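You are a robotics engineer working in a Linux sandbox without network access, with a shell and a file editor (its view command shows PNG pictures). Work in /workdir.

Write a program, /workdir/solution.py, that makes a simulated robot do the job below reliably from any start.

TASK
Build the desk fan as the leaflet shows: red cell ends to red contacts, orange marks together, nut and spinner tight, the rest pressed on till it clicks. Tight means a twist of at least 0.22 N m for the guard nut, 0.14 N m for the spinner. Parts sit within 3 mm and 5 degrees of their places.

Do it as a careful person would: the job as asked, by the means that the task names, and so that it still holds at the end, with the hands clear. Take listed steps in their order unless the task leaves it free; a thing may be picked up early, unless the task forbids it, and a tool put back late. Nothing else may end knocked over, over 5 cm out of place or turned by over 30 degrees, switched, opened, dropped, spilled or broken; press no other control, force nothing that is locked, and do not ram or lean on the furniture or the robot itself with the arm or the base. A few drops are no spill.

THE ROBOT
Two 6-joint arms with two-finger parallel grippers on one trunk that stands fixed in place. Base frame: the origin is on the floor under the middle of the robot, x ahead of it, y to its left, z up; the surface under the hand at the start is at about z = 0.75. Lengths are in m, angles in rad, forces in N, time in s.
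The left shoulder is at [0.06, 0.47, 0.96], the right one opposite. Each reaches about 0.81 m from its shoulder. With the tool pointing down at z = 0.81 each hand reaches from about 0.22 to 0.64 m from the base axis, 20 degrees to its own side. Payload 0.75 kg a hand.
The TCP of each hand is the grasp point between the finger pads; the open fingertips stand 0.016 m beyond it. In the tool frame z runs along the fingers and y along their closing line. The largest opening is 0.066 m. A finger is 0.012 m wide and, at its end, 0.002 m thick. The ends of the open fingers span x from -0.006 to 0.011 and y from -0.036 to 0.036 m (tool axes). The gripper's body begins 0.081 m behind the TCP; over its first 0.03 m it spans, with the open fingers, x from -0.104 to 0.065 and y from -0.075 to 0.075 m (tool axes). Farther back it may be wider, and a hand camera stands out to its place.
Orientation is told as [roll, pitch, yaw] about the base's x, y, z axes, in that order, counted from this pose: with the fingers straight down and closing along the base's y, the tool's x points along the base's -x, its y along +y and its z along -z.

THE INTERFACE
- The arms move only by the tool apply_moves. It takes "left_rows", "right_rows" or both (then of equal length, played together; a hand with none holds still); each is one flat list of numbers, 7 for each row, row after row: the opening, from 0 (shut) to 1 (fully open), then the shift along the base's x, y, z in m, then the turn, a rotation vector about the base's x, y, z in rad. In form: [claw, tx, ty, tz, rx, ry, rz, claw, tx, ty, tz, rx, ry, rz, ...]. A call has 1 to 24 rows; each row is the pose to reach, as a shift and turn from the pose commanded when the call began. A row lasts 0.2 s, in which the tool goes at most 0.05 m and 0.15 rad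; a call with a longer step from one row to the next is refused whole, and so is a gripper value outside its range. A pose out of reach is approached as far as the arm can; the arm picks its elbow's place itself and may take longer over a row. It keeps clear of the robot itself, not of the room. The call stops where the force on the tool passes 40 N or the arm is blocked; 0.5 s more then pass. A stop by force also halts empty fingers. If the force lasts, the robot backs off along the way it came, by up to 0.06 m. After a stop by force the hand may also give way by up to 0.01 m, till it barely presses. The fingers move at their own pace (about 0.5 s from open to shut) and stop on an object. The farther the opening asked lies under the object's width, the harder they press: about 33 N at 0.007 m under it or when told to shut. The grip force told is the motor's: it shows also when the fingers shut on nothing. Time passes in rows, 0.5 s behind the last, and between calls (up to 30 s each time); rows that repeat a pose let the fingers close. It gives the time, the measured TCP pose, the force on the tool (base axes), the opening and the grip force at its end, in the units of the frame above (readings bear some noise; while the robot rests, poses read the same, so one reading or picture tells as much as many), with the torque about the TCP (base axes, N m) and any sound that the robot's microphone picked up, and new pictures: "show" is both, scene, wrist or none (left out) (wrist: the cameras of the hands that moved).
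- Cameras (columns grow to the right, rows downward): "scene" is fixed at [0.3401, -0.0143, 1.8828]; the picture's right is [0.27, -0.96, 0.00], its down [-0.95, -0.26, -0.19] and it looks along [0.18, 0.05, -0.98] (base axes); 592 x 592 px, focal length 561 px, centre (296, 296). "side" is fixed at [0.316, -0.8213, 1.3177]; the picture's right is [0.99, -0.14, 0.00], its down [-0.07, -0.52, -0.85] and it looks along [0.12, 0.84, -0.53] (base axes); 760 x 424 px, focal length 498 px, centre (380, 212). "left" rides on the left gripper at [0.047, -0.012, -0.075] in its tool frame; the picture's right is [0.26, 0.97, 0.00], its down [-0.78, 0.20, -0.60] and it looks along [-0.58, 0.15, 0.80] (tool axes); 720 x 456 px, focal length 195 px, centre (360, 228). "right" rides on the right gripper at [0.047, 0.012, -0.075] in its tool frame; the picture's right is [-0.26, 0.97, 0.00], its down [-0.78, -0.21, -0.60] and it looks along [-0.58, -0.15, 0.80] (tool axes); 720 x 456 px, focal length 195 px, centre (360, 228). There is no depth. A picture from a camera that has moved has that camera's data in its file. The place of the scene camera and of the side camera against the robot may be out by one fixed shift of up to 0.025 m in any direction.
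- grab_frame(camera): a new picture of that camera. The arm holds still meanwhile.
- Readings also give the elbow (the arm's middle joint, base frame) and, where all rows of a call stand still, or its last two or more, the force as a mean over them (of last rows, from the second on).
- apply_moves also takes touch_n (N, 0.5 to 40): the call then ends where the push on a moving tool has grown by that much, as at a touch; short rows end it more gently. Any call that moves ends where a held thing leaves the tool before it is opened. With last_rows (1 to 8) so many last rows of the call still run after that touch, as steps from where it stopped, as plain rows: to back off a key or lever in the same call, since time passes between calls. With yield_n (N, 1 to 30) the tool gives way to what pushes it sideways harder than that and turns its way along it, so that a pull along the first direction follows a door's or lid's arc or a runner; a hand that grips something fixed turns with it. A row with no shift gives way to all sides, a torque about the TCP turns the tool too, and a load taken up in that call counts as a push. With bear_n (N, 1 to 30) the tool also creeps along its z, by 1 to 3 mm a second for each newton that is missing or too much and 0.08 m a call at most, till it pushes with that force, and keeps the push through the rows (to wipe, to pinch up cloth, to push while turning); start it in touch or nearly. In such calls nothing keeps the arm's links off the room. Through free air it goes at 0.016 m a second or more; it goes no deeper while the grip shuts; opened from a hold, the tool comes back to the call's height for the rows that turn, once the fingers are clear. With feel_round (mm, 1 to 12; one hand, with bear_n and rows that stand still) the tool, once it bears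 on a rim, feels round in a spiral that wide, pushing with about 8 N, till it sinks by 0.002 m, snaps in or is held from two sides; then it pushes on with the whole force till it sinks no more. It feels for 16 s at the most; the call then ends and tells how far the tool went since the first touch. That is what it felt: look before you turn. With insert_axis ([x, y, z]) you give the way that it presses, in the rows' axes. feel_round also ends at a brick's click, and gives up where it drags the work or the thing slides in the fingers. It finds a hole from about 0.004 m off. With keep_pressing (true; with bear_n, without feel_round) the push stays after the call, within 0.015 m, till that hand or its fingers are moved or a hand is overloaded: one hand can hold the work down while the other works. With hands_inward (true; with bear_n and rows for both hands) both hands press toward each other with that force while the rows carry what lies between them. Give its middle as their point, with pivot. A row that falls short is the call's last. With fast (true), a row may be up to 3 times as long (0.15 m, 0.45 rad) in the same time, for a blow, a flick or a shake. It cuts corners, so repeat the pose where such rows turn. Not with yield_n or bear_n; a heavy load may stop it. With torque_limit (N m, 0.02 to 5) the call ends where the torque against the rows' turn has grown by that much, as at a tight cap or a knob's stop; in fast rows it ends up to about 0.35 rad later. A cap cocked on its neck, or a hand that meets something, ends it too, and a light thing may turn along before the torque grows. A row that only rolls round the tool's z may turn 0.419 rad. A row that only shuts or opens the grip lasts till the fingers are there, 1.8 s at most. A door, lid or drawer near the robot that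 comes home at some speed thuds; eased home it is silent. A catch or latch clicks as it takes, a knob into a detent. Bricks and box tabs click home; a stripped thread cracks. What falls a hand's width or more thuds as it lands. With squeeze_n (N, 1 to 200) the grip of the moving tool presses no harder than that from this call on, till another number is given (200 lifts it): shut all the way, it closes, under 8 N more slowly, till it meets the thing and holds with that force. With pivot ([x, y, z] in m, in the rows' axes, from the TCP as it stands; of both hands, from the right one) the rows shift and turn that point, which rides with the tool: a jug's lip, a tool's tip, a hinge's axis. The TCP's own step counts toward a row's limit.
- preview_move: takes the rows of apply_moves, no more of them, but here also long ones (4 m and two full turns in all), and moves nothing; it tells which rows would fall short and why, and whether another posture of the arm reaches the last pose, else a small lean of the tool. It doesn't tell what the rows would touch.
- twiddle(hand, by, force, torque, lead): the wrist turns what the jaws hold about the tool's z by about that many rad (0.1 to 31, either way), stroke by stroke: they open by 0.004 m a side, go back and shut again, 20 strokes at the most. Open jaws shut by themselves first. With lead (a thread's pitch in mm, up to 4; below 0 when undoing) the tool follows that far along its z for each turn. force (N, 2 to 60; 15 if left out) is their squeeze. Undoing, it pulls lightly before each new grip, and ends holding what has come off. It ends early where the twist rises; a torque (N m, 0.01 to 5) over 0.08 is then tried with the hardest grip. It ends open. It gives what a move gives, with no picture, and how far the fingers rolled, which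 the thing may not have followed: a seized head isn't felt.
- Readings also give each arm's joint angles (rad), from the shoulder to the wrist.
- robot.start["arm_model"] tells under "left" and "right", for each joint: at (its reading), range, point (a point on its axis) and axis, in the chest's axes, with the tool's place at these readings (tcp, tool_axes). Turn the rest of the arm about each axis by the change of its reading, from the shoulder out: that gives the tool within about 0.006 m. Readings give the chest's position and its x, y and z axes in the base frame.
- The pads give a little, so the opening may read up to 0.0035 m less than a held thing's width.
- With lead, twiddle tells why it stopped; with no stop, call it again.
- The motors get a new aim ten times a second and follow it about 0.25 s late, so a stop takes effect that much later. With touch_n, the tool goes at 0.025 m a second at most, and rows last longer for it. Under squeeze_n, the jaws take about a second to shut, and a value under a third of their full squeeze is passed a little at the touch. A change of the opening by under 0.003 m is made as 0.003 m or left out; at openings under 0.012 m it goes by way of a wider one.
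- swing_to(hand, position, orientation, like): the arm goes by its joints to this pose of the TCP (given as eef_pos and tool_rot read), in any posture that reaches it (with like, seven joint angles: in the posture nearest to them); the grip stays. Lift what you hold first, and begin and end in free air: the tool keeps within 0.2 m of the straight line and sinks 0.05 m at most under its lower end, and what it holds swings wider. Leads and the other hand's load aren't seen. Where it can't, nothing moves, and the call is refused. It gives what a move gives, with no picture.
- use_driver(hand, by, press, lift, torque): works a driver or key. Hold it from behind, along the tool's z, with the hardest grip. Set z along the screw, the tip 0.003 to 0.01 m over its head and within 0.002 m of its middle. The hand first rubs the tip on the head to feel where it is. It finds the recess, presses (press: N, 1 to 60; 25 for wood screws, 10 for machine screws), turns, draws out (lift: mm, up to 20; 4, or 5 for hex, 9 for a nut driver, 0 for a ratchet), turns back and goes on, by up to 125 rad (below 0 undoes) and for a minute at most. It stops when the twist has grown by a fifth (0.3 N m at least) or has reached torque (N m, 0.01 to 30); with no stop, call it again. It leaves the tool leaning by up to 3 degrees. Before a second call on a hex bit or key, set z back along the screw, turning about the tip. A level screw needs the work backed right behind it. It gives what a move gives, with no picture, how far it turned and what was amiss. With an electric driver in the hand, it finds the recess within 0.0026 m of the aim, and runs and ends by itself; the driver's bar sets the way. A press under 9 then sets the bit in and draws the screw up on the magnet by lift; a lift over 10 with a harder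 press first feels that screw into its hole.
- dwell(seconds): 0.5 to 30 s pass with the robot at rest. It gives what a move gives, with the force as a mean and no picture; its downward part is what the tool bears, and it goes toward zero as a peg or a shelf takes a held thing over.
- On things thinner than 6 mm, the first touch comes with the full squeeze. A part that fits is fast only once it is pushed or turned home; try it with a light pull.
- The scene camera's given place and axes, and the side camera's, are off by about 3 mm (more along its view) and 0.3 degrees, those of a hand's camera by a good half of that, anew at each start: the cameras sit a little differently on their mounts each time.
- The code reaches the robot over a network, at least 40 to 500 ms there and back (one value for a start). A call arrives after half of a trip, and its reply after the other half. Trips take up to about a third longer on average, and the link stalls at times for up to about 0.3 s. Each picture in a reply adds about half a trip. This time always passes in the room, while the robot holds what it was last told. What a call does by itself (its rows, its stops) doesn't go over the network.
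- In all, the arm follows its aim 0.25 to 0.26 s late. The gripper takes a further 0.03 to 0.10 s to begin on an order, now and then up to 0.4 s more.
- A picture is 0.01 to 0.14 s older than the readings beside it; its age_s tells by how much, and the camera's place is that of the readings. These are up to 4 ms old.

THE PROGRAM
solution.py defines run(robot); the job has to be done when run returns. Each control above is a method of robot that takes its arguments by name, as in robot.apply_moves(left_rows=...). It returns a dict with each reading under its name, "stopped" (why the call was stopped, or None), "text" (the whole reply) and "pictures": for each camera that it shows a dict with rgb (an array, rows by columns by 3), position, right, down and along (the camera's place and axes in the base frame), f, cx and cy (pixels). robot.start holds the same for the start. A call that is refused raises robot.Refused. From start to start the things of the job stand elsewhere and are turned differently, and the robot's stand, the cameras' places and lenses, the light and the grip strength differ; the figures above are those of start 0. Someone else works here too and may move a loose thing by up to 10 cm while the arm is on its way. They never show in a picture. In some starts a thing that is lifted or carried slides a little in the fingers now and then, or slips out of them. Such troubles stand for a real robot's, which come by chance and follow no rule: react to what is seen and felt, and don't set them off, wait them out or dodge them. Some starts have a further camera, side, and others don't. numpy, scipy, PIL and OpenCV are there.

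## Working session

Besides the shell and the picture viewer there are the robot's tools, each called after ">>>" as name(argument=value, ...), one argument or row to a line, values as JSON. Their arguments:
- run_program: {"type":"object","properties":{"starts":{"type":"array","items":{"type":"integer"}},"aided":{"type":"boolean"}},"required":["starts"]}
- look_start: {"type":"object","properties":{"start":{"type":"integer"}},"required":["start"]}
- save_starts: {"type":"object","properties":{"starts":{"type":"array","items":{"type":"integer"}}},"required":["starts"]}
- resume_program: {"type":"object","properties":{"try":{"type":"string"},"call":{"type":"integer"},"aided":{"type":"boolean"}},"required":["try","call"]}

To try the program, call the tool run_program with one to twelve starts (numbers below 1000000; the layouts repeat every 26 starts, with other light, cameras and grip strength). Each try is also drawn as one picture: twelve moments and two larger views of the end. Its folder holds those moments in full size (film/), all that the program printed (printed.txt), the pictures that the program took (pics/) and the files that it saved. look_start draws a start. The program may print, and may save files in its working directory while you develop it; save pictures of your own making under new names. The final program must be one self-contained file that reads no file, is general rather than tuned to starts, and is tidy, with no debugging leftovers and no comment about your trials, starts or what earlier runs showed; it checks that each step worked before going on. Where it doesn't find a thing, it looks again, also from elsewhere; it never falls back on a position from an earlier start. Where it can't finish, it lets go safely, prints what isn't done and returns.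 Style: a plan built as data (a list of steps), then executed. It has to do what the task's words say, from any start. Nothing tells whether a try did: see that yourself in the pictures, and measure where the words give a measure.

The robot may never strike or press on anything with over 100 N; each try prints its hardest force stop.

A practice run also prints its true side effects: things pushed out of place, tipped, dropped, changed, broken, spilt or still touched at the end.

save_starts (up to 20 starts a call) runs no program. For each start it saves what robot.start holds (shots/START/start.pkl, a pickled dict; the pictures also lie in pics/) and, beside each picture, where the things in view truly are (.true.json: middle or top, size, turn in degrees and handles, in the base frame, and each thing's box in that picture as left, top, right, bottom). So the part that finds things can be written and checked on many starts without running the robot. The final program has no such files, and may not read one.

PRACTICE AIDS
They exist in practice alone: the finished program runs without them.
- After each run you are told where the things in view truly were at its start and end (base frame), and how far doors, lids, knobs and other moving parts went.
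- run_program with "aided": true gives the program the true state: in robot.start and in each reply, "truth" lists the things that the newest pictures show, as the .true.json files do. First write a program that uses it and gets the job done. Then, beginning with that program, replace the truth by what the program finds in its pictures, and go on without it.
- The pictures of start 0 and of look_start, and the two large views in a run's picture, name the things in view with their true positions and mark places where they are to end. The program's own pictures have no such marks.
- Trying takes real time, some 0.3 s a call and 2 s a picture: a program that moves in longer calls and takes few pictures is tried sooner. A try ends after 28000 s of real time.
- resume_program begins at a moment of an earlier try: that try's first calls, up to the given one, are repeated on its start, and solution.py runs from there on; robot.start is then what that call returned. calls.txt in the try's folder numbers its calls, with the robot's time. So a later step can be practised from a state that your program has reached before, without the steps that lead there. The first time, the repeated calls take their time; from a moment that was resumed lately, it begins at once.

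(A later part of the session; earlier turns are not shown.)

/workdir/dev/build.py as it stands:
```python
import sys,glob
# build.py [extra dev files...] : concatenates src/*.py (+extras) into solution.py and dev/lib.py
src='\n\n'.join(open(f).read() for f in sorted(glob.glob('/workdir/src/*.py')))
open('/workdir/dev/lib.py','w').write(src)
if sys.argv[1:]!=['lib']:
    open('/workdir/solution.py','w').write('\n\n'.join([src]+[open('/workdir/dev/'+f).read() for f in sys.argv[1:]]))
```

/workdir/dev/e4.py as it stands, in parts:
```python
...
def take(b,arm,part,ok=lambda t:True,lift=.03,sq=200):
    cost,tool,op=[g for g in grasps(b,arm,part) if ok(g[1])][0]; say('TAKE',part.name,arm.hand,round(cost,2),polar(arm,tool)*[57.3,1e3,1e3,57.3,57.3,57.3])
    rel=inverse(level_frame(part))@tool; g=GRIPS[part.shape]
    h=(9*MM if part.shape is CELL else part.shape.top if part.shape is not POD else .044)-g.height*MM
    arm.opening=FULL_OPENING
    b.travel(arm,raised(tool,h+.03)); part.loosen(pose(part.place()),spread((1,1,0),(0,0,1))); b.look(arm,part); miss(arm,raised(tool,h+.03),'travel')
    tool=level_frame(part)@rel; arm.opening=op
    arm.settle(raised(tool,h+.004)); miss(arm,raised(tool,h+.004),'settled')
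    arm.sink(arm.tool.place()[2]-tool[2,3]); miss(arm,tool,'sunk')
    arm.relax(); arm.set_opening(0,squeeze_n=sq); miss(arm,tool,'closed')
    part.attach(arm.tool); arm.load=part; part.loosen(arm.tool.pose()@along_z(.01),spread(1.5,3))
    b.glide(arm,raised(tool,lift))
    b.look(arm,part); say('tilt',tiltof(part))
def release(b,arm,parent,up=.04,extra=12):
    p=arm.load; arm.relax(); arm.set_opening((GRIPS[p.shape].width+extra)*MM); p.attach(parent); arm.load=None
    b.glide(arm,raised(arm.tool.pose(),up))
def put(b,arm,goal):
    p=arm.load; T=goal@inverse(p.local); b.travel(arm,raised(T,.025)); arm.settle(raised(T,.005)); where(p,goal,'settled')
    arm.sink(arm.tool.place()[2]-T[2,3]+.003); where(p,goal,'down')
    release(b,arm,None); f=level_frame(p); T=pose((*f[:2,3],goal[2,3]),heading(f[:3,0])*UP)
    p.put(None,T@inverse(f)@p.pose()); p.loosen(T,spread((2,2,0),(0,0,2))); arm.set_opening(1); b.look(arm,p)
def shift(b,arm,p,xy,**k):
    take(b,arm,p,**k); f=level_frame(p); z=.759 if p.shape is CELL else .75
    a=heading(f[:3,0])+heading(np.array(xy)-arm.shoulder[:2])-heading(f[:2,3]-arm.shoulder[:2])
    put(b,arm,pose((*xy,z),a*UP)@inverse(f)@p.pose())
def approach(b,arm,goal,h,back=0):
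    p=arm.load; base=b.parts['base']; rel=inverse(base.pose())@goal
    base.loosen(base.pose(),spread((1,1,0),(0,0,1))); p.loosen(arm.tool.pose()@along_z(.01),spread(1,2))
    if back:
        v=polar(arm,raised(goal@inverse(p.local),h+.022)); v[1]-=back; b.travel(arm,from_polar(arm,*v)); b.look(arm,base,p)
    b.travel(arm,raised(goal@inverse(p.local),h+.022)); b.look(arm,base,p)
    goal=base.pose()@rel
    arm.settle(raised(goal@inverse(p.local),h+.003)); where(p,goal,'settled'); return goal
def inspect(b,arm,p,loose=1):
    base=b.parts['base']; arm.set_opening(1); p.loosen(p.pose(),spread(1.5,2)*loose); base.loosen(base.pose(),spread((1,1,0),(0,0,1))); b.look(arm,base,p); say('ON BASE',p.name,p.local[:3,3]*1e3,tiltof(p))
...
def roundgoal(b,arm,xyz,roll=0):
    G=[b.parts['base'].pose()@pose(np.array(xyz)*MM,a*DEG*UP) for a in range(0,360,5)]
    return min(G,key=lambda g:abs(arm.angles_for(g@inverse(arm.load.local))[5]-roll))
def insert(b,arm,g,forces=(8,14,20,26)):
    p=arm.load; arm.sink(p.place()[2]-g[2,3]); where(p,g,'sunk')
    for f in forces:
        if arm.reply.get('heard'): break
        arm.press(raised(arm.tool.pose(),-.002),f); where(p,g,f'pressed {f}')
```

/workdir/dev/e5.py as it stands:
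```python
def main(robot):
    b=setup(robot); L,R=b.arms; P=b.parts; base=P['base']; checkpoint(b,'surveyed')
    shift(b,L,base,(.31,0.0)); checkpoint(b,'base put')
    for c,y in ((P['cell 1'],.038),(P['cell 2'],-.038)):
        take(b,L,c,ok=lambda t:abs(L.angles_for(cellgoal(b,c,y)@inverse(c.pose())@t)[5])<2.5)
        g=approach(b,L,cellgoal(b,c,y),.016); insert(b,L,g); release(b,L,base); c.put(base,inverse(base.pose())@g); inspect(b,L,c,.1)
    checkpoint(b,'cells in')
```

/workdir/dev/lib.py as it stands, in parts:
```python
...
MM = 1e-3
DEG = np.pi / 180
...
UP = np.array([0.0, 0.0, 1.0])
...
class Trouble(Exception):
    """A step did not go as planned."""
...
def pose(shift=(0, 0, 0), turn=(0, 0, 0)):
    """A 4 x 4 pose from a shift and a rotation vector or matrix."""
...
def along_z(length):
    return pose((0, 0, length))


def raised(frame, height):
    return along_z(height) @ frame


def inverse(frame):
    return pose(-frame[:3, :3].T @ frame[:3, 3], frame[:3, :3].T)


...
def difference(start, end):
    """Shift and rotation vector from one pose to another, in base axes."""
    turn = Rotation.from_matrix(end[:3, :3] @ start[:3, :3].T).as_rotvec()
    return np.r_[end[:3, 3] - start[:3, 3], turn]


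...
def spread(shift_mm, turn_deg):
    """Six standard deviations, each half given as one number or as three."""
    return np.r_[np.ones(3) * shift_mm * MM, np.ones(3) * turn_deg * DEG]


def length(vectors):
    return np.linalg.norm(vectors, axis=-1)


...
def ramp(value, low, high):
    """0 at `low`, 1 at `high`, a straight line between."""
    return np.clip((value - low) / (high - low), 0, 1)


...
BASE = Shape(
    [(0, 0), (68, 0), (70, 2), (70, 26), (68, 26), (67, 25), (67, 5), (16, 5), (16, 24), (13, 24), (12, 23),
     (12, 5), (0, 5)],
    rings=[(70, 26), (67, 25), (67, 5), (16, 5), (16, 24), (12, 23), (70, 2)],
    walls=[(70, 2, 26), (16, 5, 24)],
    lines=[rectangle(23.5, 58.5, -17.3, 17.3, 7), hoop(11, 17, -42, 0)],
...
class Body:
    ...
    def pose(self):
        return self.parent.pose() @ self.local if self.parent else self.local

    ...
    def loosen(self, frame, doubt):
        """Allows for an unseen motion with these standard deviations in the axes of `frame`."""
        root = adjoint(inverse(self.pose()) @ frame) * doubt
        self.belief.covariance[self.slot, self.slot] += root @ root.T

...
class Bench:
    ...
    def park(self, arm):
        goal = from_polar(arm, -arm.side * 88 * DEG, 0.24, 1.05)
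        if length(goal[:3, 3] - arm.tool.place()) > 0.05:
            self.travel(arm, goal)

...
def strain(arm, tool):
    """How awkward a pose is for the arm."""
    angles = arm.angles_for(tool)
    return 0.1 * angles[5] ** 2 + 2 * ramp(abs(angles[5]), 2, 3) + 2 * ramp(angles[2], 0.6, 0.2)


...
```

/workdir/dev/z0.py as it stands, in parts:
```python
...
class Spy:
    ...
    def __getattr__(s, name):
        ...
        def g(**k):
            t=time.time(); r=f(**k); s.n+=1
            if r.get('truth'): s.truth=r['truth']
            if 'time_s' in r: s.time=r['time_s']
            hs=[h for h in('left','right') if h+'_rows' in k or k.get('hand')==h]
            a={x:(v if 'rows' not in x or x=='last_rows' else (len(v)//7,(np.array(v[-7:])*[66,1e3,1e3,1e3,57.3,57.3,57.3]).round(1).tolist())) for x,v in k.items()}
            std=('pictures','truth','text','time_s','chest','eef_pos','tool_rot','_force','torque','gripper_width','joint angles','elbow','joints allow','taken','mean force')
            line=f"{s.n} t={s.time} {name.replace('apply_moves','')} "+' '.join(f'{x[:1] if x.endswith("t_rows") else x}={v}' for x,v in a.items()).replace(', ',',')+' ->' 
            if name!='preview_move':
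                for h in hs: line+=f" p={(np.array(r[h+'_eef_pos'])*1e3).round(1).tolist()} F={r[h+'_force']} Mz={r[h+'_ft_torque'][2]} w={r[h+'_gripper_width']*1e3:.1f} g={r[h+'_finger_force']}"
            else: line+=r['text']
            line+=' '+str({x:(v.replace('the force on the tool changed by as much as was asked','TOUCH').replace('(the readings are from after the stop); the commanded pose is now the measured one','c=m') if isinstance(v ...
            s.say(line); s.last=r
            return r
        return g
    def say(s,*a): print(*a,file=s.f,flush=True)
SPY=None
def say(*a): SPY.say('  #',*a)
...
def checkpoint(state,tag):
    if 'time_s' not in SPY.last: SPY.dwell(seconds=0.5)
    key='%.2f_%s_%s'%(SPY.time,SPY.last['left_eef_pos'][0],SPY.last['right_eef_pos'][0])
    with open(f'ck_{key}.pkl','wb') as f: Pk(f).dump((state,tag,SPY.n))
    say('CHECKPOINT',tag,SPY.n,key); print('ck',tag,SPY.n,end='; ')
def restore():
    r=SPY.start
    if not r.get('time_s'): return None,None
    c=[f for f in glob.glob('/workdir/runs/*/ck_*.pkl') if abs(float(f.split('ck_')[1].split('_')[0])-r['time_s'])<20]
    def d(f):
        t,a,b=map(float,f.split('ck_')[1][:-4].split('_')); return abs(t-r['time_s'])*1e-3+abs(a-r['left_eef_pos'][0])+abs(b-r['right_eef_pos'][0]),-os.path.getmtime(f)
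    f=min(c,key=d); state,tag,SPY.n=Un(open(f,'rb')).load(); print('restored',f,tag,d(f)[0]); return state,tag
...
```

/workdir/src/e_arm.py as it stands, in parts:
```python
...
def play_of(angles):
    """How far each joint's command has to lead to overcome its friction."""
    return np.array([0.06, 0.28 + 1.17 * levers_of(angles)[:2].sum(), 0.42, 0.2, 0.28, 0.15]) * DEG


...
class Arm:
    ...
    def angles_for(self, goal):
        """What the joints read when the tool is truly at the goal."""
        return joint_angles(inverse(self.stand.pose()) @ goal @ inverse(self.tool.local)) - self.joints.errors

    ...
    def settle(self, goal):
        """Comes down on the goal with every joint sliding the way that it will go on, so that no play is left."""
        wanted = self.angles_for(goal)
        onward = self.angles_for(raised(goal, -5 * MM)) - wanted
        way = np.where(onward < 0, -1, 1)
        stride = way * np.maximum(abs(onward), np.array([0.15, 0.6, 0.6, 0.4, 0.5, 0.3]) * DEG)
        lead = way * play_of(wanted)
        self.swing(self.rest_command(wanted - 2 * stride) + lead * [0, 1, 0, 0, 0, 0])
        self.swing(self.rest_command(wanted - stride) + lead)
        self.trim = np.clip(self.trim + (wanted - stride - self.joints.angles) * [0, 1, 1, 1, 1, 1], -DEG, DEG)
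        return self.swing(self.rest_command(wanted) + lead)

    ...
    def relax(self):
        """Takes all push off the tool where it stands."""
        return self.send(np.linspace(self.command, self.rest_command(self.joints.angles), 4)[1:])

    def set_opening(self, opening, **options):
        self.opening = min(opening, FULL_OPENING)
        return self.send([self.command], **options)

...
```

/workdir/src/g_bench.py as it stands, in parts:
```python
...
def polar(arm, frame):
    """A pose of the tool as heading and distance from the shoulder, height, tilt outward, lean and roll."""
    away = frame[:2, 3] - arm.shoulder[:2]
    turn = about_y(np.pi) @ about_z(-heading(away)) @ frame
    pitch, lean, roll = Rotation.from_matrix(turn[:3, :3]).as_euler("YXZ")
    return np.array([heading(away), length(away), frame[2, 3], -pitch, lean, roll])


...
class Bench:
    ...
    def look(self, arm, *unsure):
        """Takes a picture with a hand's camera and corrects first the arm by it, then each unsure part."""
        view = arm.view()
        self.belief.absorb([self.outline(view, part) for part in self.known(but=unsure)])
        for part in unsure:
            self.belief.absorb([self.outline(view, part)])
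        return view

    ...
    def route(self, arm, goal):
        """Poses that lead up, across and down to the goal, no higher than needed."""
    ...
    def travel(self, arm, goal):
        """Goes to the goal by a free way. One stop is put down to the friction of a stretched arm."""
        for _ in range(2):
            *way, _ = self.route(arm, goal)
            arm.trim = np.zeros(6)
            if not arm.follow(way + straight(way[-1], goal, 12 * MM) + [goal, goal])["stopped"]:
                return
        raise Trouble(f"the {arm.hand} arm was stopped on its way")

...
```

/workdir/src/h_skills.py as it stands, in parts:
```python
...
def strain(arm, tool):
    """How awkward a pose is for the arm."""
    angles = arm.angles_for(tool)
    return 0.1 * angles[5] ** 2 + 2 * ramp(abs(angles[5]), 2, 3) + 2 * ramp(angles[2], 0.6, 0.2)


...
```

```bash
cd /workdir && python - <<'E'
s=open('src/e_arm.py').read()
s=s.replace("np.array([0.06, 0.28 + 1.17","np.array([0.14, 0.28 + 1.17").replace("np.array([0.15, 0.6, 0.6, 0.4, 0.5, 0.3])","np.array([0.2, 0.7, 0.6, 0.4, 0.5, 0.3])").replace("(wanted - stride - self.joints.angles) * [0, 1, 1, 1, 1, 1]","0.8 * (wanted - stride - self.joints.angles)")
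open('src/e_arm.py','w').write(s)
s=open('src/h_skills.py').read()
s=s.replace("2 * ramp(angles[2], 0.6, 0.2)","4 * ramp(angles[2], 0.9, 0.2) ** 2"); open('src/h_skills.py','w').write(s)
s=open('dev/e4.py').read()
s=s.replace("arm.relax(); arm.set_opening(0,","arm.set_opening(0,")
open('dev/e4.py','w').write(s)
s=open('dev/z0.py').read()
s=s.replace("for x,v in k.items()}\n","for x,v in k.items() if x not in('like','orientation','position','hand')}\n").replace("s.say(line); s.last=r","s.say(line); s.last=r\n            if 'left the tool' in (r.get('stopped') or '') and STRICT: raise Trouble('slip')").replace("SPY=None","SPY=None; STRICT=True").replace("and not any(q in x for q in std)","and not any(q in x for q in std+('stopped in','stops so far'))")
open('dev/z0.py','w').write(s)
E
python dev/build.py z0.py e4.py e5.py
```

```text
(no output)
```

>>> run_program(
  starts=[0],
  aided=true,
)

```text
start 0: the program ran to its end; ended at 214 s after 98 calls; force stops 0; side effects: none; picture: runs/023_start0/film.png
truly, at the start (base frame, m): desk fan base middle [0.564, 0.05, 0.763], turned -90.0 degrees; deep guard middle [0.651, 0.242, 0.772], turned -178.0 degrees; propeller middle [0.572, -0.34, 0.761], turned 130.0 degrees; battery cell middle [0.441, 0.104, 0.759], turned 8.0 degrees; battery cell middle [0.462, 0.491, 0.759], turned 132.0 degrees; base lid middle [0.722, 0.431, 0.763], turned -112.0 degrees; speed wheel middle [0.421, 0.296, 0.759], turned 41.0 degrees; column middle [0.459, -0.015, 0.793], turned 161.0 degrees; motor pod middle [0.467, -0.091, 0.8], turned -134.0 degrees; guard nut middle [0.381, -0.283, 0.758], turned 36.0 degrees; spinner middle [0.399, -0.211, 0.758], turned -51.0 degrees; domed guard middle [0.678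, -0.115, 0.771], turned -88.0 degrees; hub cap middle [0.298, 0.277, 0.759], turned -157.0 degrees; cell rest middle [0.513, 0.19, 0.754], turned -90.0 degrees; cell rest middle [0.513, 0.295, 0.754], turned -90.0 degrees
truly, at the end (base frame, m): desk fan base middle [0.31, -0.001, 0.763], turned -109.0 degrees; deep guard middle [0.651, 0.242, 0.772], turned -178.0 degrees; propeller middle [0.572, -0.34, 0.761], turned 130.0 degrees; battery cell middle [0.347, -0.013, 0.765], turned -109.0 degrees; battery cell middle [0.275, 0.012, 0.764], turned -109.0 degrees; base lid middle [0.722, 0.431, 0.763], turned -112.0 degrees; speed wheel middle [0.421, 0.296, 0.759], turned 41.0 degrees; column middle [0.459, -0.015, 0.793], turned 161.0 degrees; motor pod middle [0.467, -0.091, 0.8], turned -134.0 degrees; guard nut middle [0.381, -0.283, 0.758], turned 36.0 degrees; spinner middle [0.399, -0.211, 0.758], turned -51.0 degrees; domed guard middle [0.678, -0.115, 0.771], turned -88.0 degrees; hub cap middle [0.298, 0.277, 0.759], turned -157.0 degrees; cell rest middle [0.513, 0.19, 0.754], turned -90.0 degrees; cell rest middle [0.513, 0.295, 0.754], turned -90.0 degrees
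ck surveyed 29; ck base put 51; ck cells in 98;
```

```bash
cd /workdir && W=200 dev/L | sed -n '/surveyed/,$p' | grep -E 'miss [sc]|AT|TAKE|heard|stopped|CHECK|truth'
```

```text
  # CHECKPOINT surveyed 29 92.20_0.0633_0.0844
  # TAKE base left 1.46 [-37.4 593.2 775.   -0.   -0.  -67.1]
  #   vs truth base[-0.2 -0.1 -0. ] [0.564, 0.05, 0.763] z[0.75, 0.776] y-90.0 t0
  # miss settled [-1.   1.3 -3.3  0.3  0.5 -0.1] trim [-0.  -0.   0.1 -0.1  0.1  0. ]
  # miss sunk [-0.1  0.6  3.5  0.2  0.2  0.1] trim [-0.  -0.   0.1 -0.1  0.1  0. ]
  # miss closed [-0.4  1.5  1.   0.3  0.2 -0.8] trim [-0.  -0.   0.1 -0.1  0.1  0. ]
  #   vs truth base[-0.  -0.4  1.7] [0.563, 0.052, 0.788] z[0.773, 0.803] y-87.0 t1
  # AT settled base [ 1.  -0.1  4.7 -0.3 -0.1  0.4]
  # AT down base [ 0.5  0.8 -0.8 -0.1  0.1  0.4]
  #   vs truth base[0.  0.3 0. ] [0.31, -0.001, 0.763] z[0.75, 0.776] y-109.0 t0
  # CHECKPOINT base put 51 133.70_0.2998_0.084
  # TAKE cell 1 left 0.1 [-43.9 528.4 770.5   0.    0.  -52.1]
  #   vs truth cell 1[ 0.9  0.1 -0. ] [0.441, 0.104, 0.759] z[0.75, 0.768] y8.0 t0
  # miss settled [ 0.3  0.5 -1.  -0.1 -0.  -0.1] trim [ 0.  -0.1 -0.  -0.1  0.2  0.1]
  # miss sunk [0.2 0.8 1.7 0.1 0.  0.1] trim [ 0.  -0.1 -0.  -0.1  0.2  0.1]
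  # miss closed [0.4 1.4 0.3 0.3 0.1 0.1] trim [ 0.  -0.1 -0.  -0.1  0.2  0.1]
  #   vs truth cell 1[0.4 0.4 0.3] [0.44, 0.104, 0.788] z[0.779, 0.798] y8.0 t0
  #   vs truth base[ 0.4 -0.1  0. ] cell 1[ 0.6 -0.9 -0.6] [0.31, -0.001, 0.763] z[0.75, 0.776] y-109.0 t0 [0.346, -0.013, 0.801] z[0.791, 0.811] y-110.0 t2
  # AT settled cell 1 [ 1.1 -0.3 19.4 -0.4 -0.1  0. ]
  # AT sunk cell 1 [ 0.4 -1.1  4.6 -0.6  0.2  0.1]
68 t=161.0  l=(6,[0.0,-3.8,5.0,-9.0,1.2,1.0,-0.1]) -> p=[343.5, -26.5, 776.1] F=[-0.4, -1.2, 9.1] Mz=0.01 w=16.6 g=33.2 {'heard': 'snap'} [3.2s]
  # AT pressed 8 cell 1 [-0.5 -0.7 -0.4 -0.6  0.3 -0.1]
  #   vs truth base[ 0.2 -0.3  0. ] cell 1[ 0.5 -0.2 -1. ] [0.31, 0.0, 0.763] z[0.75, 0.776] y-109.0 t0 [0.347, -0.013, 0.765] z[0.755, 0.774] y-109.0 t1
  # TAKE cell 2 left 0.07 [  3.  402.7 770.5   0.    0.   51.4]
  #   vs truth cell 2[ 0.1 -0.1 -0. ] [0.462, 0.491, 0.759] z[0.75, 0.768] y132.0 t0
  # miss settled [-0.2  0.4 -0.1 -0.2 -0.1  0.1] trim [-0.  -0.1  0.3  0.  -0.1 -0.1]
  # miss sunk [-0.4  0.6  0.1 -0.1 -0.1  0.1] trim [-0.  -0.1  0.3  0.  -0.1 -0.1]
  # miss closed [-0.9  1.1 -1.   0.1 -0.1  0.1] trim [-0.  -0.1  0.3  0.  -0.1 -0.1]
  #   vs truth cell 2[ 0.6 -0.4 -0.6] [0.463, 0.49, 0.789] z[0.78, 0.799] y131.0 t1
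  #   vs truth base[ 0.1 -0.   0. ] cell 2[-0.2  0.2 -1.4] [0.31, 0.0, 0.763] z[0.75, 0.776] y-109.0 t0 [0.274, 0.011, 0.802] z[0.792, 0.812] y-109.0 t2
  # AT settled cell 2 [ 0.4 -0.8 18.5 -0.2  0.  -0. ]
  # AT sunk cell 2 [ 0.  -0.2  3.9 -0.3  0.1  0.2]
  # AT pressed 8 cell 2 [-1.   0.4  0.1 -0.2  0.2  0.1]
92 t=204.9  l=(6,[0.0,-3.6,6.5,-14.0,1.4,0.7,-0.1]) -> p=[269.7, -2.4, 773.9] F=[-1.8, 2.9, 19.1] Mz=-0.01 w=16.6 g=33.2 {'heard': 'snap'} [2.6s]
  # AT pressed 14 cell 2 [-1.2  0.6 -1.9 -0.1  0.2  0. ]
  #   vs truth base[0.4 0.9 0. ] cell 2[ 0.8 -0.2 -0. ] [0.31, -0.001, 0.763] z[0.75, 0.776] y-109.0 t0 [0.275, 0.012, 0.764] z[0.755, 0.773] y-109.0 t1
  # CHECKPOINT cells in 98 213.30_0.27_0.0839
```

```bash
cd /workdir && cat > dev/e5.py <<'E'
def main(robot):
    b,tag=restore(); L,R=b.arms; P=b.parts; base=P['base']; p=P['lid']
    shift(b,L,p,(.48,.46)); checkpoint(b,'lid near')
    g=base.pose()@along_z(.020)
    take(b,L,p,ok=lambda t:abs(L.angles_for(g@inverse(p.pose())@t)[5])<.5); checkpoint(b,'lid held')
    g=approach(b,L,g,.007,back=.09); insert(b,L,g); checkpoint(b,'lid pressed'); release(b,L,base); inspect(b,L,p,.5)
    checkpoint(b,'lid on')
E
python dev/build.py z0.py e4.py e5.py; cat > dev/S <<'E'
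#!/bin/bash
W=${W:-220} /workdir/dev/L $1 | grep -E 'miss cl|AT|TAKE|heard|stopped|CHECK|truth|ON BASE|@'
E
chmod +x dev/S
```

```text
(no output)
```

>>> resume_program(
  try="023_start0",
  call=98,
  aided=true,
)

```text
start 0: the program ran to its end; ended at 294 s after 48 calls; force stops 0; side effects: none; picture: runs/024_start0/film.png
truly, at the start (base frame, m): desk fan base middle [0.564, 0.05, 0.763], turned -90.0 degrees; deep guard middle [0.651, 0.242, 0.772], turned -178.0 degrees; propeller middle [0.572, -0.34, 0.761], turned 130.0 degrees; battery cell middle [0.441, 0.104, 0.759], turned 8.0 degrees; battery cell middle [0.462, 0.491, 0.759], turned 132.0 degrees; base lid middle [0.722, 0.431, 0.763], turned -112.0 degrees; speed wheel middle [0.421, 0.296, 0.759], turned 41.0 degrees; column middle [0.459, -0.015, 0.793], turned 161.0 degrees; motor pod middle [0.467, -0.091, 0.8], turned -134.0 degrees; guard nut middle [0.381, -0.283, 0.758], turned 36.0 degrees; spinner middle [0.399, -0.211, 0.758], turned -51.0 degrees; domed guard middle [0.678, -0.115, 0.771], turned -88.0 degrees; hub cap middle [0.298, 0.277, 0.759], turned -157.0 degrees; cell rest middle [0.513, 0.19, 0.754], turned -90.0 degrees; cell rest middle [0.513, 0.295, 0.754], turned -90.0 degrees
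truly, at the end (base frame, m): desk fan base middle [0.311, 0.0, 0.763], turned -109.0 degrees; deep guard middle [0.651, 0.242, 0.772], turned -178.0 degrees; propeller middle [0.572, -0.34, 0.761], turned 130.0 degrees; battery cell middle [0.347, -0.013, 0.765], turned -110.0 degrees; battery cell middle [0.276, 0.012, 0.764], turned -109.0 degrees; base lid middle [0.311, 0.0, 0.783], turned -109.0 degrees; speed wheel middle [0.421, 0.296, 0.759], turned 41.0 degrees; column middle [0.459, -0.015, 0.793], turned 161.0 degrees; motor pod middle [0.467, -0.091, 0.8], turned -134.0 degrees; guard nut middle [0.381, -0.283, 0.758], turned 36.0 degrees; spinner middle [0.399, -0.211, 0.758], turned -51.0 degrees; domed guard middle [0.678, -0.115, 0.771], turned -88.0 degrees; hub cap middle [0.298, 0.277, 0.759], turned -157.0 degrees; cell rest middle [0.513, 0.19, 0.754], turned -90.0 degrees; cell rest middle [0.513, 0.295, 0.754], turned -90.0 degrees
restored /workdir/runs/023_start0/ck_213.30_0.27_0.0839.pkl cells in 0.00020000000000004736
ck lid near 119; ck lid held 129; ck lid pressed 140; ck lid on 146;
```

```bash
cd /workdir && dev/S
```

```text
  # TAKE lid left 2.94 [ -3.4 659.2 776.3  24.    1.3   3. ]
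  #   vs truth lid[ 0.5  0.3 -0. ] [0.722, 0.431, 0.763] z[0.75, 0.776] y-112.0 t0
  # miss closed [ 0.5  0.3  2.   0.1 -0.2 -0.4] trim [-0.   0.2 -0.4  0.1  0.7 -0.1]
  #   vs truth lid[-0.6  0.6  1.5] [0.722, 0.432, 0.789] z[0.775, 0.803] y-112.0 t1
  # AT settled lid [ 0.4 -0.3  4.7 -0.1 -0.3 -0.1]
  # AT down lid [-0.  -0.4 -0.5  0.  -0.2 -0.3]
  #   vs truth lid[-0.9  0.8  0. ] [0.48, 0.459, 0.763] z[0.75, 0.776] y-110.0 t0
  # CHECKPOINT lid near 119 250.00_0.474_0.0839
  # TAKE lid left 0.06 [ -1.5 420.6 779.    0.    0.   48.4]
  #   vs truth lid[-0.4 -0.1  0. ] [0.48, 0.459, 0.763] z[0.75, 0.776] y-110.0 t0
  # miss closed [-0.9  0.5 -0.5  0.  -0.  -0.2] trim [-0.  -0.   0.1 -0.2  0.   0.2]
  #   vs truth lid[-0.1  0.4  0.5] [0.48, 0.457, 0.792] z[0.779, 0.806] y-110.0 t0
  # CHECKPOINT lid held 129 264.50_0.4818_0.0839
  #   vs truth base[0.9 0.2 0. ] lid[ 0.3  0.1 -0.1] [0.31, -0.001, 0.763] z[0.75, 0.776] y-109.0 t0 [0.265, 0.081, 0.812] z[0.799, 0.826] y-109.0 t0
  #   vs truth base[0.8 0.3 0. ] lid[0.5 0.2 0.7] [0.31, -0.001, 0.763] z[0.75, 0.776] y-109.0 t0 [0.309, 0.0, 0.811] z[0.797, 0.825] y-109.0 t1
  # AT settled lid [ 0.5 -0.2 10.1 -0.2  0.1 -0. ]
  # AT sunk lid [ 0.7 -0.7  1.1 -0.3  0.   0.1]
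  # AT pressed 8 lid [ 0.7 -0.9  0.9 -0.3  0.1  0.1]
140 t=285.6  l=(6,[0.0,-2.7,5.2,-11.7,1.3,0.7,0.0]) -> p=[307.9, -13.0, 798.3] F=[4.1, -8.2, 22.2] Mz=0.12 w=41.1 g=33.0 {'heard': 'snap'} [2.2s]
  # AT pressed 14 lid [ 0.3 -0.7 -0.3 -0.3  0.1  0.1]
  # CHECKPOINT lid pressed 140 285.60_0.3079_0.0839
  #   vs truth base[ 1.1 -1.5  0. ] lid[-0.1 -0.5  0.2] [0.311, 0.0, 0.763] z[0.75, 0.776] y-109.0 t0 [0.311, 0.0, 0.783] z[0.77, 0.796] y-109.0 t0
  # ON BASE lid [-0.5 -1.5 20.2] 0.1
  # CHECKPOINT lid on 146 293.80_0.3069_0.0839
```

```bash
cd /workdir && cat > dev/e5.py <<'E'
def main(robot):
    b,tag=restore(); L,R=b.arms; P=b.parts; base=P['base']; P['lid'].put(base,along_z(.02))
    for name,arm,xyz,h in (('wheel',L,(46,0,30),.011),('column',R,(0,0,5),.042),('pod',R,(0,0,79),.013)):
        p=P[name]; take(b,arm,p,lift=.03); checkpoint(b,name+' held')
        g=roundgoal(b,arm,xyz)
        if name=='wheel':
            G=[base.pose()@pose(np.array(xyz)*MM,a*DEG*UP) for a in range(0,360,5)]; g=min(G,key=lambda g:abs((g@inverse(p.local))[:3,1]@base.pose()[:3,0])+.1*abs(arm.angles_for(g@inverse(p.local))[5]))
        g=approach(b,arm,g,h,back=.05*(name=='pod')); insert(b,arm,g); checkpoint(b,name+' pressed'); release(b,arm,base,up=.09 if name=='pod' else .05); inspect(b,arm,p,.5)
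        if name=='wheel': b.park(L)
        checkpoint(b,name+' on')
E
python dev/build.py z0.py e4.py e5.py
```

```text
(no output)
```

>>> resume_program(
  try="024_start0",
  call=146,
  aided=true,
)

```text
start 0: the program ran to its end; ended at 446 s after 80 calls; force stops 0; side effects: none; picture: runs/025_start0/film.png
truly, at the start (base frame, m): desk fan base middle [0.564, 0.05, 0.763], turned -90.0 degrees; deep guard middle [0.651, 0.242, 0.772], turned -178.0 degrees; propeller middle [0.572, -0.34, 0.761], turned 130.0 degrees; battery cell middle [0.441, 0.104, 0.759], turned 8.0 degrees; battery cell middle [0.462, 0.491, 0.759], turned 132.0 degrees; base lid middle [0.722, 0.431, 0.763], turned -112.0 degrees; speed wheel middle [0.421, 0.296, 0.759], turned 41.0 degrees; column middle [0.459, -0.015, 0.793], turned 161.0 degrees; motor pod middle [0.467, -0.091, 0.8], turned -134.0 degrees; guard nut middle [0.381, -0.283, 0.758], turned 36.0 degrees; spinner middle [0.399, -0.211, 0.758], turned -51.0 degrees; domed guard middle [0.678, -0.115, 0.771], turned -88.0 degrees; hub cap middle [0.298, 0.277, 0.759], turned -157.0 degrees; cell rest middle [0.513, 0.19, 0.754], turned -90.0 degrees; cell rest middle [0.513, 0.295, 0.754], turned -90.0 degrees
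truly, at the end (base frame, m): desk fan base middle [0.309, -0.001, 0.763], turned -110.0 degrees; deep guard middle [0.651, 0.242, 0.772], turned -178.0 degrees; propeller middle [0.572, -0.34, 0.761], turned 130.0 degrees; battery cell middle [0.346, -0.015, 0.765], turned -110.0 degrees; battery cell middle [0.274, 0.011, 0.764], turned -110.0 degrees; base lid middle [0.309, -0.001, 0.783], turned -110.0 degrees; speed wheel middle [0.295, -0.045, 0.79], turned -34.0 degrees; column middle [0.311, -0.002, 0.798], turned 169.0 degrees; motor pod middle [0.311, -0.002, 0.88], turned -115.0 degrees; guard nut middle [0.381, -0.283, 0.758], turned 36.0 degrees; spinner middle [0.399, -0.211, 0.758], turned -51.0 degrees; domed guard middle [0.678, -0.115, 0.771], turned -88.0 degrees; hub cap middle [0.298, 0.277, 0.759], turned -157.0 degrees; cell rest middle [0.513, 0.19, 0.754], turned -90.0 degrees; cell rest middle [0.513, 0.295, 0.754], turned -90.0 degrees
restored /workdir/runs/024_start0/ck_293.80_0.3069_0.0839.pkl lid on 0.001199999999999989
ck wheel held 156; ck wheel pressed 164; ck wheel on 172; ck column held 185; ck column pressed 194; ck column on 200; ck pod held 210; ck pod pressed 220; ck pod on 226;
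```

```bash
cd /workdir && dev/S
```

```text
  # TAKE wheel left 0.0 [-25.8 400.8 770.    0.    0.    8.2]
  #   vs truth wheel[ 0.1 -0.6  0. ] [0.421, 0.296, 0.759] z[0.75, 0.768] y41.0 t0
  # miss closed [-0.2  1.7 -0.6  0.4 -0.  -0.1] trim [-0.1 -0.1  0.1  0.1  0.2 -0.1]
  #   vs truth wheel[ 1.1 -0.3 -0.4] [0.42, 0.296, 0.789] z[0.78, 0.798] y41.0 t0
  # CHECKPOINT wheel held 156 310.30_0.4214_0.0839
  #   vs truth base[0.3 0.5 0. ] wheel[ 0.1 -1.9 -1.6] [0.311, -0.002, 0.763] z[0.75, 0.776] y-109.0 t0 [0.299, -0.044, 0.823] z[0.813, 0.832] y-34.0 t3
  # AT settled wheel [ 0.6  0.  13.8 -0.1 -0.1  0.1]
  # AT sunk wheel [-0.6 -1.6  2.1 -0.5 -0.1  0. ]
  # AT pressed 8 wheel [-1.  -0.9 -1.2 -0.2  0.1  0. ]
164 t=325.4  l=(6,[0.0,-2.8,6.6,-16.0,1.8,0.8,-0.0]) -> p=[292.5, -56.5, 799.6] F=[2.6, -7.6, 21.7] Mz=0.06 w=20.7 g=32.6 {'heard': 'snap'} [2.5s]
  # AT pressed 14 wheel [-1.2 -0.8 -2.1 -0.3  0.1 -0.1]
  # CHECKPOINT wheel pressed 164 325.40_0.2925_0.0839
  #   vs truth base[0.2 0.1 0. ] wheel[ 0.2 -0.9 -2.9] [0.31, 0.0, 0.763] z[0.75, 0.776] y-110.0 t0 [0.295, -0.043, 0.79] z[0.781, 0.799] y-34.0 t0
  # ON BASE wheel [46.5 -0.6 28.1] 1.0
  # CHECKPOINT wheel on 172 346.30_0.065_0.0839
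  # TAKE column right 1.18 [ 48.7 601.1 810.4  15.9  -2.   -7. ]
  #   vs truth column[ 0.1 -0.2  0. ] [0.459, -0.015, 0.793] z[0.75, 0.836] y161.0 t0
  # miss closed [-0.5  0.2 -1.6  0.1 -0.   0.2] trim [-0.   0.1 -0.1  0.1  0.1 -0.2]
  #   vs truth column[-0.5 -0.3 -0.3] [0.459, -0.016, 0.824] z[0.781, 0.867] y161.0 t1
  # CHECKPOINT column held 185 379.10_0.0647_0.4615
  #   vs truth base[-0.1  0.3  0. ] column[ 0.2  0.4 -0.2] [0.31, 0.0, 0.763] z[0.75, 0.776] y-110.0 t0 [0.31, 0.001, 0.86] z[0.817, 0.903] y170.0 t0
  # AT settled column [-0.9  0.8 45.1 -0.   0.1 -0.1]
  # AT sunk column [ 0.   0.2  1.8 -0.1  0.2 -0.3]
  # AT pressed 8 column [-0.  -0.3  1.7 -0.2  0.2 -0.3]
  # AT pressed 14 column [ 0.1 -1.   1.5 -0.3  0.1 -0.3]
194 t=394.6  r=(6,[0.0,-3.4,-7.0,-10.8,-1.7,0.8,-0.0]) -> p=[316.4, -14.1, 808.1] F=[-2.4, -3.8, 26.6] Mz=-0.03 w=26.6 g=32.9 {'heard': 'snap'} [2.5s]
  # AT pressed 20 column [ 0.1 -1.8  0.8 -0.5  0.2 -0.3]
  # CHECKPOINT column pressed 194 394.60_0.0646_0.3164
195 t=396.1  r=(3,[0.0,13.1,23.0,43.9,5.9,-3.3,0.0]) -> p=[315.4, -13.1, 808.0] F=[4.7, 7.4, -0.6] Mz=-0.02 w=26.6 g=33.6 {'heard': 'pop'} [1.8s]
196 t=397.4  r=(1,[40.4,0.0,0.0,0.0,0.0,0.0,0.0]) -> p=[315.6, -13.3, 808.4] F=[4.2, 8.0, -2.5] Mz=-0.02 w=40.3 g=0.1 {'heard': 'snap'} [1.1s]
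  #   vs truth base[-0.4 -0.2  0. ] column[-0.7 -0.4  0.4] [0.31, 0.0, 0.763] z[0.75, 0.776] y-110.0 t0 [0.311, -0.001, 0.798] z[0.755, 0.841] y169.0 t0
  # ON BASE column [ 0.9 -0.4  5.4] 0.9
  # CHECKPOINT column on 200 403.80_0.0645_0.3151
  # TAKE pod right 0.22 [ 43.  555.9 788.    0.    0.   -3. ]
  #   vs truth pod[-0.1  0.4  0. ] [0.467, -0.091, 0.8] z[0.75, 0.851] y-134.0 t0
  # miss closed [ 0.2 -1.   0.4 -0.1 -0.  -0.2] trim [-0.  -0.1  0.2  0.1 -0.1  0. ]
  #   vs truth pod[ 0.3  0.7 -1.1] [0.466, -0.093, 0.828] z[0.777, 0.879] y-133.0 t0
  # CHECKPOINT pod held 210 419.60_0.0647_0.4705
  #   vs truth base[-0.7 -0.2  0. ] pod[ 1.1  1.4 -1. ] [0.31, 0.0, 0.763] z[0.75, 0.776] y-110.0 t0 [0.287, -0.047, 0.915] z[0.864, 0.966] y-114.0 t1
  #   vs truth base[-0.5 -0.1  0. ] pod[ 1.1  1.5 -0.7] [0.31, 0.0, 0.763] z[0.75, 0.776] y-110.0 t0 [0.308, -0.003, 0.915] z[0.864, 0.966] y-114.0 t0
  # AT settled pod [-1.  -1.2 14.7 -0.4  0.2  0.2]
  # AT sunk pod [ 0.8  0.7  2.9  0.2 -0.2 -0. ]
  # AT pressed 8 pod [ 0.6  0.4 -0.1 -0.  -0.1 -0.2]
220 t=437.5  r=(6,[0.0,-1.9,-3.5,-13.7,-1.4,0.7,-0.2]) -> p=[318.9, -11.0, 864.6] F=[-5.6, -12.4, 19.7] Mz=-0.01 w=52.9 g=32.8 {'heard': 'snap'} [2.2s]
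  # AT pressed 14 pod [ 1.   0.6 -1.2 -0.1 -0.2 -0.2]
  # CHECKPOINT pod pressed 220 437.50_0.0647_0.3189
  #   vs truth base[0.4 0.3 0. ] pod[ 0.4  1.6 -1.4] [0.309, -0.001, 0.763] z[0.75, 0.776] y-110.0 t0 [0.311, -0.002, 0.88] z[0.829, 0.93] y-115.0 t0
  # ON BASE pod [-1.   0.2 77.6] 0.2
  # CHECKPOINT pod on 226 446.00_0.0647_0.3161
```

```bash
cd /workdir && cat > dev/e5.py <<'E'
def main(robot):
    b,tag=restore(); L,R=b.arms; P=b.parts; base=P['base']; P['wheel'].put(base,pose((.046,0,.031))); P['column'].put(base,along_z(.005)); P['pod'].put(base,along_z(.079))
    P['pod'].loosen(P['pod'].pose(),spread((.5,.5,0),.3))
    b.park(R); p=P['guard']; arm=L
    take(b,arm,p,lift=.03,ok=lambda t:t[2,2]<-.99); checkpoint(b,'guard held')
    G=[base.pose()@pose((0,0,.123),a*DEG*UP) for a in range(0,360,5)]; g=min(G,key=lambda g:strain(arm,raised(g@inverse(p.local),.07)))
    say('@',polar(arm,g@inverse(p.local))*[57.3,1e3,1e3,57.3,57.3,57.3])
    b.travel(arm,raised(g@inverse(p.local),.07)); b.look(arm,base,p)
    g=approach(b,arm,g,.021); insert(b,arm,g,forces=()); checkpoint(b,'guard down'); release(b,arm,base,up=.05); inspect(b,arm,p,.5)
    checkpoint(b,'guard on')
E
python - <<'E'
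s=open('/workdir/src/g_bench.py').read()
s=s.replace('''            *way, _ = self.route(arm, goal)
''','''            near = length((goal - arm.tool.pose())[:2, 3]) < 8 * MM and length(difference(arm.tool.pose(), goal)[3:]) < 0.15
            *way, _ = [arm.tool.pose(), goal] if near else self.route(arm, goal)
''')
open('/workdir/src/g_bench.py','w').write(s)
E
python dev/build.py z0.py e4.py e5.py
```

```text
(no output)
```

>>> resume_program(
  try="025_start0",
  call=226,
  aided=true,
)

```text
start 0: the program ran to its end; ended at 516 s after 31 calls; force stops 0; side effects: none; picture: runs/026_start0/film.png
truly, at the start (base frame, m): desk fan base middle [0.564, 0.05, 0.763], turned -90.0 degrees; deep guard middle [0.651, 0.242, 0.772], turned -178.0 degrees; propeller middle [0.572, -0.34, 0.761], turned 130.0 degrees; battery cell middle [0.441, 0.104, 0.759], turned 8.0 degrees; battery cell middle [0.462, 0.491, 0.759], turned 132.0 degrees; base lid middle [0.722, 0.431, 0.763], turned -112.0 degrees; speed wheel middle [0.421, 0.296, 0.759], turned 41.0 degrees; column middle [0.459, -0.015, 0.793], turned 161.0 degrees; motor pod middle [0.467, -0.091, 0.8], turned -134.0 degrees; guard nut middle [0.381, -0.283, 0.758], turned 36.0 degrees; spinner middle [0.399, -0.211, 0.758], turned -51.0 degrees; domed guard middle [0.678, -0.115, 0.771], turned -88.0 degrees; hub cap middle [0.298, 0.277, 0.759], turned -157.0 degrees; cell rest middle [0.513, 0.19, 0.754], turned -90.0 degrees; cell rest middle [0.513, 0.295, 0.754], turned -90.0 degrees
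truly, at the end (base frame, m): desk fan base middle [0.309, 0.0, 0.763], turned -110.0 degrees; deep guard middle [0.309, 0.007, 0.85], turned -169.0 degrees; propeller middle [0.572, -0.34, 0.761], turned 130.0 degrees; base lid middle [0.309, 0.0, 0.783], turned -110.0 degrees; speed wheel middle [0.295, -0.044, 0.79], turned -34.0 degrees; column middle [0.311, -0.001, 0.798], turned 170.0 degrees; motor pod middle [0.397, -0.024, 0.781], turned -135.0 degrees; guard nut middle [0.381, -0.283, 0.758], turned 36.0 degrees; spinner middle [0.399, -0.211, 0.758], turned -51.0 degrees; domed guard middle [0.678, -0.115, 0.771], turned -88.0 degrees; hub cap middle [0.298, 0.277, 0.759], turned -157.0 degrees; cell rest middle [0.513, 0.19, 0.754], turned -90.0 degrees
restored /workdir/runs/025_start0/ck_446.00_0.0647_0.3161.pkl pod on 0.002
ck guard held 242; ck guard down 251; ck guard on 257;
```

```bash
cd /workdir && dev/S; dev/M -
```

```text
  # TAKE guard left 0.21 [-22.1 561.  792.    0.    0.   80.8]
  #   vs truth guard[ 0.6 -0.1  0. ] [0.651, 0.242, 0.772] z[0.75, 0.794] y-178.0 t0
  # miss closed [-0.4  1.4 -0.6  0.2  0.1  0.3] trim [ 0.   0.2 -0.4 -0.2  0.4  0.2]
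  #   vs truth guard[ 0.5 -0.1  1.3] [0.65, 0.245, 0.799] z[0.776, 0.822] y-174.0 t1
  # CHECKPOINT guard held 242 489.00_0.5795_0.0849
  # @ [-69.1 496.9 914.7  -0.2   0.   29.6]
  #   vs truth base[ 0.4 -0.6  0. ] guard[ 0.7 -0.3  0.7] [0.309, 0.0, 0.763] z[0.75, 0.776] y-110.0 t0 [0.309, -0.001, 0.966] z[0.944, 0.989] y-169.0 t0
  #   vs truth base[ 0.6 -0.6  0. ] guard[ 0.6 -0.1  1. ] [0.309, 0.0, 0.763] z[0.75, 0.776] y-110.0 t0 [0.311, -0.001, 0.936] z[0.913, 0.958] y-169.0 t0
  # AT settled guard [-0.7 -1.  25.7 -0.2  0.  -0.1]
  # AT sunk guard [-0.1 -0.8  0.4 -0.2 -0.   0. ]
  # CHECKPOINT guard down 251 506.50_0.2337_0.085
  #   vs truth base[ 1.2 -0.2  0. ] guard[ 2.2 -7.2 61.9] [0.309, 0.0, 0.763] z[0.75, 0.776] y-110.0 t0 [0.309, 0.007, 0.85] z[0.811, 0.89] y-169.0 t13
  # ON BASE guard [ -0.4  -0.6 122.9] 0.0
  # CHECKPOINT guard on 257 515.40_0.2324_0.0849
```

```bash
cd /workdir && W=250 dev/L | grep -v -E 'tool moved|vs truth|miss' | cut -c1-200; grep -c heard runs/026*/log.txt; dev/M - f244 f246
```

```text
/workdir/runs/026_start0
227 t=449.8  r=(24,[66.0,-2.1,-1.0,64.3,-1.8,0.9,-0.6]) -> p=[315.9, -7.9, 1037.8] F=[-5.7, -11.7, -3.0] Mz=0.06 w=65.9 g=0.1  [3.7s]
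228 t=455.5  r=(24,[66.0,-13.8,-5.0,16.0,0.7,-0.2,1.0]) -> p=[303.9, -10.7, 1039.5] F=[2.7, 6.1, -4.0] Mz=0.03 w=65.9 g=0.2  [3.9s]
229 t=461.2  r=(24,[66.0,-67.0,-40.7,-0.1,0.4,-0.1,5.3]) -> p=[235.6, -50.8, 1047.1] F=[6.7, 19.2, 5.7] Mz=-0.01 w=65.9 g=0.0  [3.9s]
230 t=465.1  r=(15,[66.0,-152.4,-187.6,-10.3,-2.0,0.5,17.7]) -> p=[85.6, -240.5, 1045.5] F=[0.3, 9.1, 3.4] Mz=0.02 w=65.9 g=0.0  [3.0s]
  # TAKE guard left 0.21 [-22.1 561.  792.    0.    0.   80.8]
231 t=470.9  l=(24,[66.0,401.7,-42.1,4.6,4.7,-2.2,-11.2]) -> p=[465.8, 178.5, 1051.9] F=[-16.1, 12.0, -9.2] Mz=-0.01 w=65.5 g=0.0  [4.7s]
232 t=476.6  l=(24,[66.0,115.9,77.2,-196.7,1.5,0.3,-3.9]) -> p=[582.0, 255.7, 858.6] F=[2.8, -1.6, 4.7] Mz=0.0 w=65.5 g=0.0  [3.1s]
233 t=478.3  l=(4,[66.0,0.1,-0.1,-17.6,-0.0,0.0,-0.1]) -> p=[580.5, 256.2, 840.3] F=[3.5, -1.3, 4.3] Mz=0.03 w=65.5 g=0.0  [1.4s]
  # look  base:0.22 lid:0.31 guard:0.88 nut:0.55 propeller:0.48 spinner:0.72 dome:0.63
235 t=480.2 swing_to  -> p=[580.0, 248.1, 831.0] F=[-17.4, 7.7, 1.7] Mz=-0.04 w=65.5 g=0.1  [0.8s]
236 t=481.3 swing_to  -> p=[582.1, 249.3, 824.7] F=[2.5, -2.1, 4.3] Mz=0.02 w=65.5 g=0.1  [1.2s]
237 t=482.4 swing_to  -> p=[580.8, 253.7, 813.2] F=[-0.4, -0.6, 3.6] Mz=0.04 w=65.5 g=0.1  [0.7s]
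238 t=483.6 swing_to  -> p=[581.2, 253.5, 794.6] F=[4.3, -1.7, 4.3] Mz=0.03 w=65.5 g=0.0  [0.7s]
239 t=485.1  l=(1,[0.0,0.0,0.0,0.0,0.0,0.0,0.0]) squeeze_n=200 -> p=[580.4, 254.3, 792.2] F=[-7.4, 3.8, 3.6] Mz=-0.01 w=1.9 g=33.6  [1.2s]
240 t=486.8  l=(4,[0.0,3.9,-6.1,51.1,-1.2,-1.8,-0.4]) -> p=[578.9, 252.5, 819.9] F=[1.3, -0.6, -9.3] Mz=0.01 w=1.9 g=33.1  [1.7s]
  # look  guard:0.76 propeller:0.54
  # tilt 0.8
242 t=489.0 dwell seconds=0.5 ->  [1.5s]
  # CHECKPOINT guard held 242 489.00_0.5795_0.0849
  # @ [-69.1 496.9 914.7  -0.2   0.   29.6]
243 t=494.8  l=(24,[0.0,-181.9,-180.2,175.2,-2.4,0.7,3.8]) -> p=[405.9, 61.3, 1002.6] F=[18.6, -22.8, 5.9] Mz=-0.05 w=1.9 g=33.1  [5.1s]
244 t=498.1  l=(12,[0.0,-171.2,-74.2,-23.8,-2.0,1.0,1.4]) -> p=[232.3, -6.8, 986.0] F=[6.3, -18.4, 4.0] Mz=0.02 w=1.9 g=33.0  [2.8s]
  # look  base:0.90 lid:0.91 guard:0.74
246 t=501.1  l=(6,[0.0,0.8,-0.6,-40.4,1.3,0.8,-0.3]) -> p=[234.4, -6.8, 956.1] F=[-0.4, 1.3, 2.4] Mz=0.03 w=1.9 g=33.2  [2.1s]
  # look  base:0.84 lid:0.90 pod:-0.04 guard:0.74
248 t=503.0 swing_to  -> p=[229.9, -8.5, 952.3] F=[3.7, -11.3, 3.0] Mz=0.02 w=1.9 g=32.9  [1.4s]
249 t=504.1 swing_to  -> p=[231.8, -7.1, 945.2] F=[1.3, -5.9, 4.1] Mz=0.0 w=1.9 g=33.1  [0.9s]
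250 t=505.3 swing_to  -> p=[233.3, -6.9, 940.5] F=[1.1, -3.4, 4.5] Mz=-0.03 w=1.9 g=33.4  [1.1s]
  # AT settled guard [-0.7 -1.  25.7 -0.2  0.  -0.1]
251 t=506.5 swing_to  -> p=[233.7, -6.9, 915.1] F=[0.2, -3.2, 5.6] Mz=0.03 w=1.9 g=32.6  [1.0s]
  # AT sunk guard [-0.1 -0.8  0.4 -0.2 -0.   0. ]
  # CHECKPOINT guard down 251 506.50_0.2337_0.085
252 t=508.1  l=(3,[0.0,-1.5,-3.1,11.9,-1.2,-0.1,-0.5]) -> p=[233.2, -5.5, 914.4] F=[0.9, -3.6, -2.7] Mz=0.01 w=1.9 g=32.8  [1.9s]
253 t=509.3  l=(1,[15.0,0.0,0.0,0.0,0.0,0.0,0.0]) -> p=[233.3, -5.9, 914.6] F=[1.4, -5.2, -1.8] Mz=0.01 w=14.8 g=0.0  [1.0s]
254 t=511.4  l=(6,[15.0,-1.2,2.2,59.3,-0.8,-0.3,0.6]) -> p=[232.7, -5.6, 965.6] F=[1.1, -1.9, -6.3] Mz=0.01 w=14.8 g=0.0  [1.2s]
255 t=513.2  l=(1,[66.0,0.0,0.0,0.0,0.0,0.0,0.0]) -> p=[232.3, -5.3, 968.0] F=[0.0, 0.9, -7.3] Mz=-0.02 w=65.5 g=0.1  [1.1s]
  # look  base:0.58 lid:0.53 pod:0.17 guard:0.04 nut:0.80 dome:0.76
  # ON BASE guard [ -0.4  -0.6 122.9] 0.0
257 t=515.4 dwell seconds=0.5 ->  [0.9s]
  # CHECKPOINT guard on 257 515.40_0.2324_0.0849
0[ WARN:0@0.022] global loadsave.cpp:275 findDecoder imread_('/workdir/runs/026_start0/v0244.jpg'): can't open/read file: check file path/integrity
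Traceback (most recent call last):
  File "/workdir/dev/M", line 7, in <module>
    im=cv2.imread(f"{d}/v{int(n.lstrip('f')):04d}.jpg")[...,::-1]
       ~~~~~~~~~~~~~~~~~~~~~~~~~~~~~~~~~~~~~~~~~~~~~~~~^^^^^^^^^^
TypeError: 'NoneType' object is not subscriptable
```

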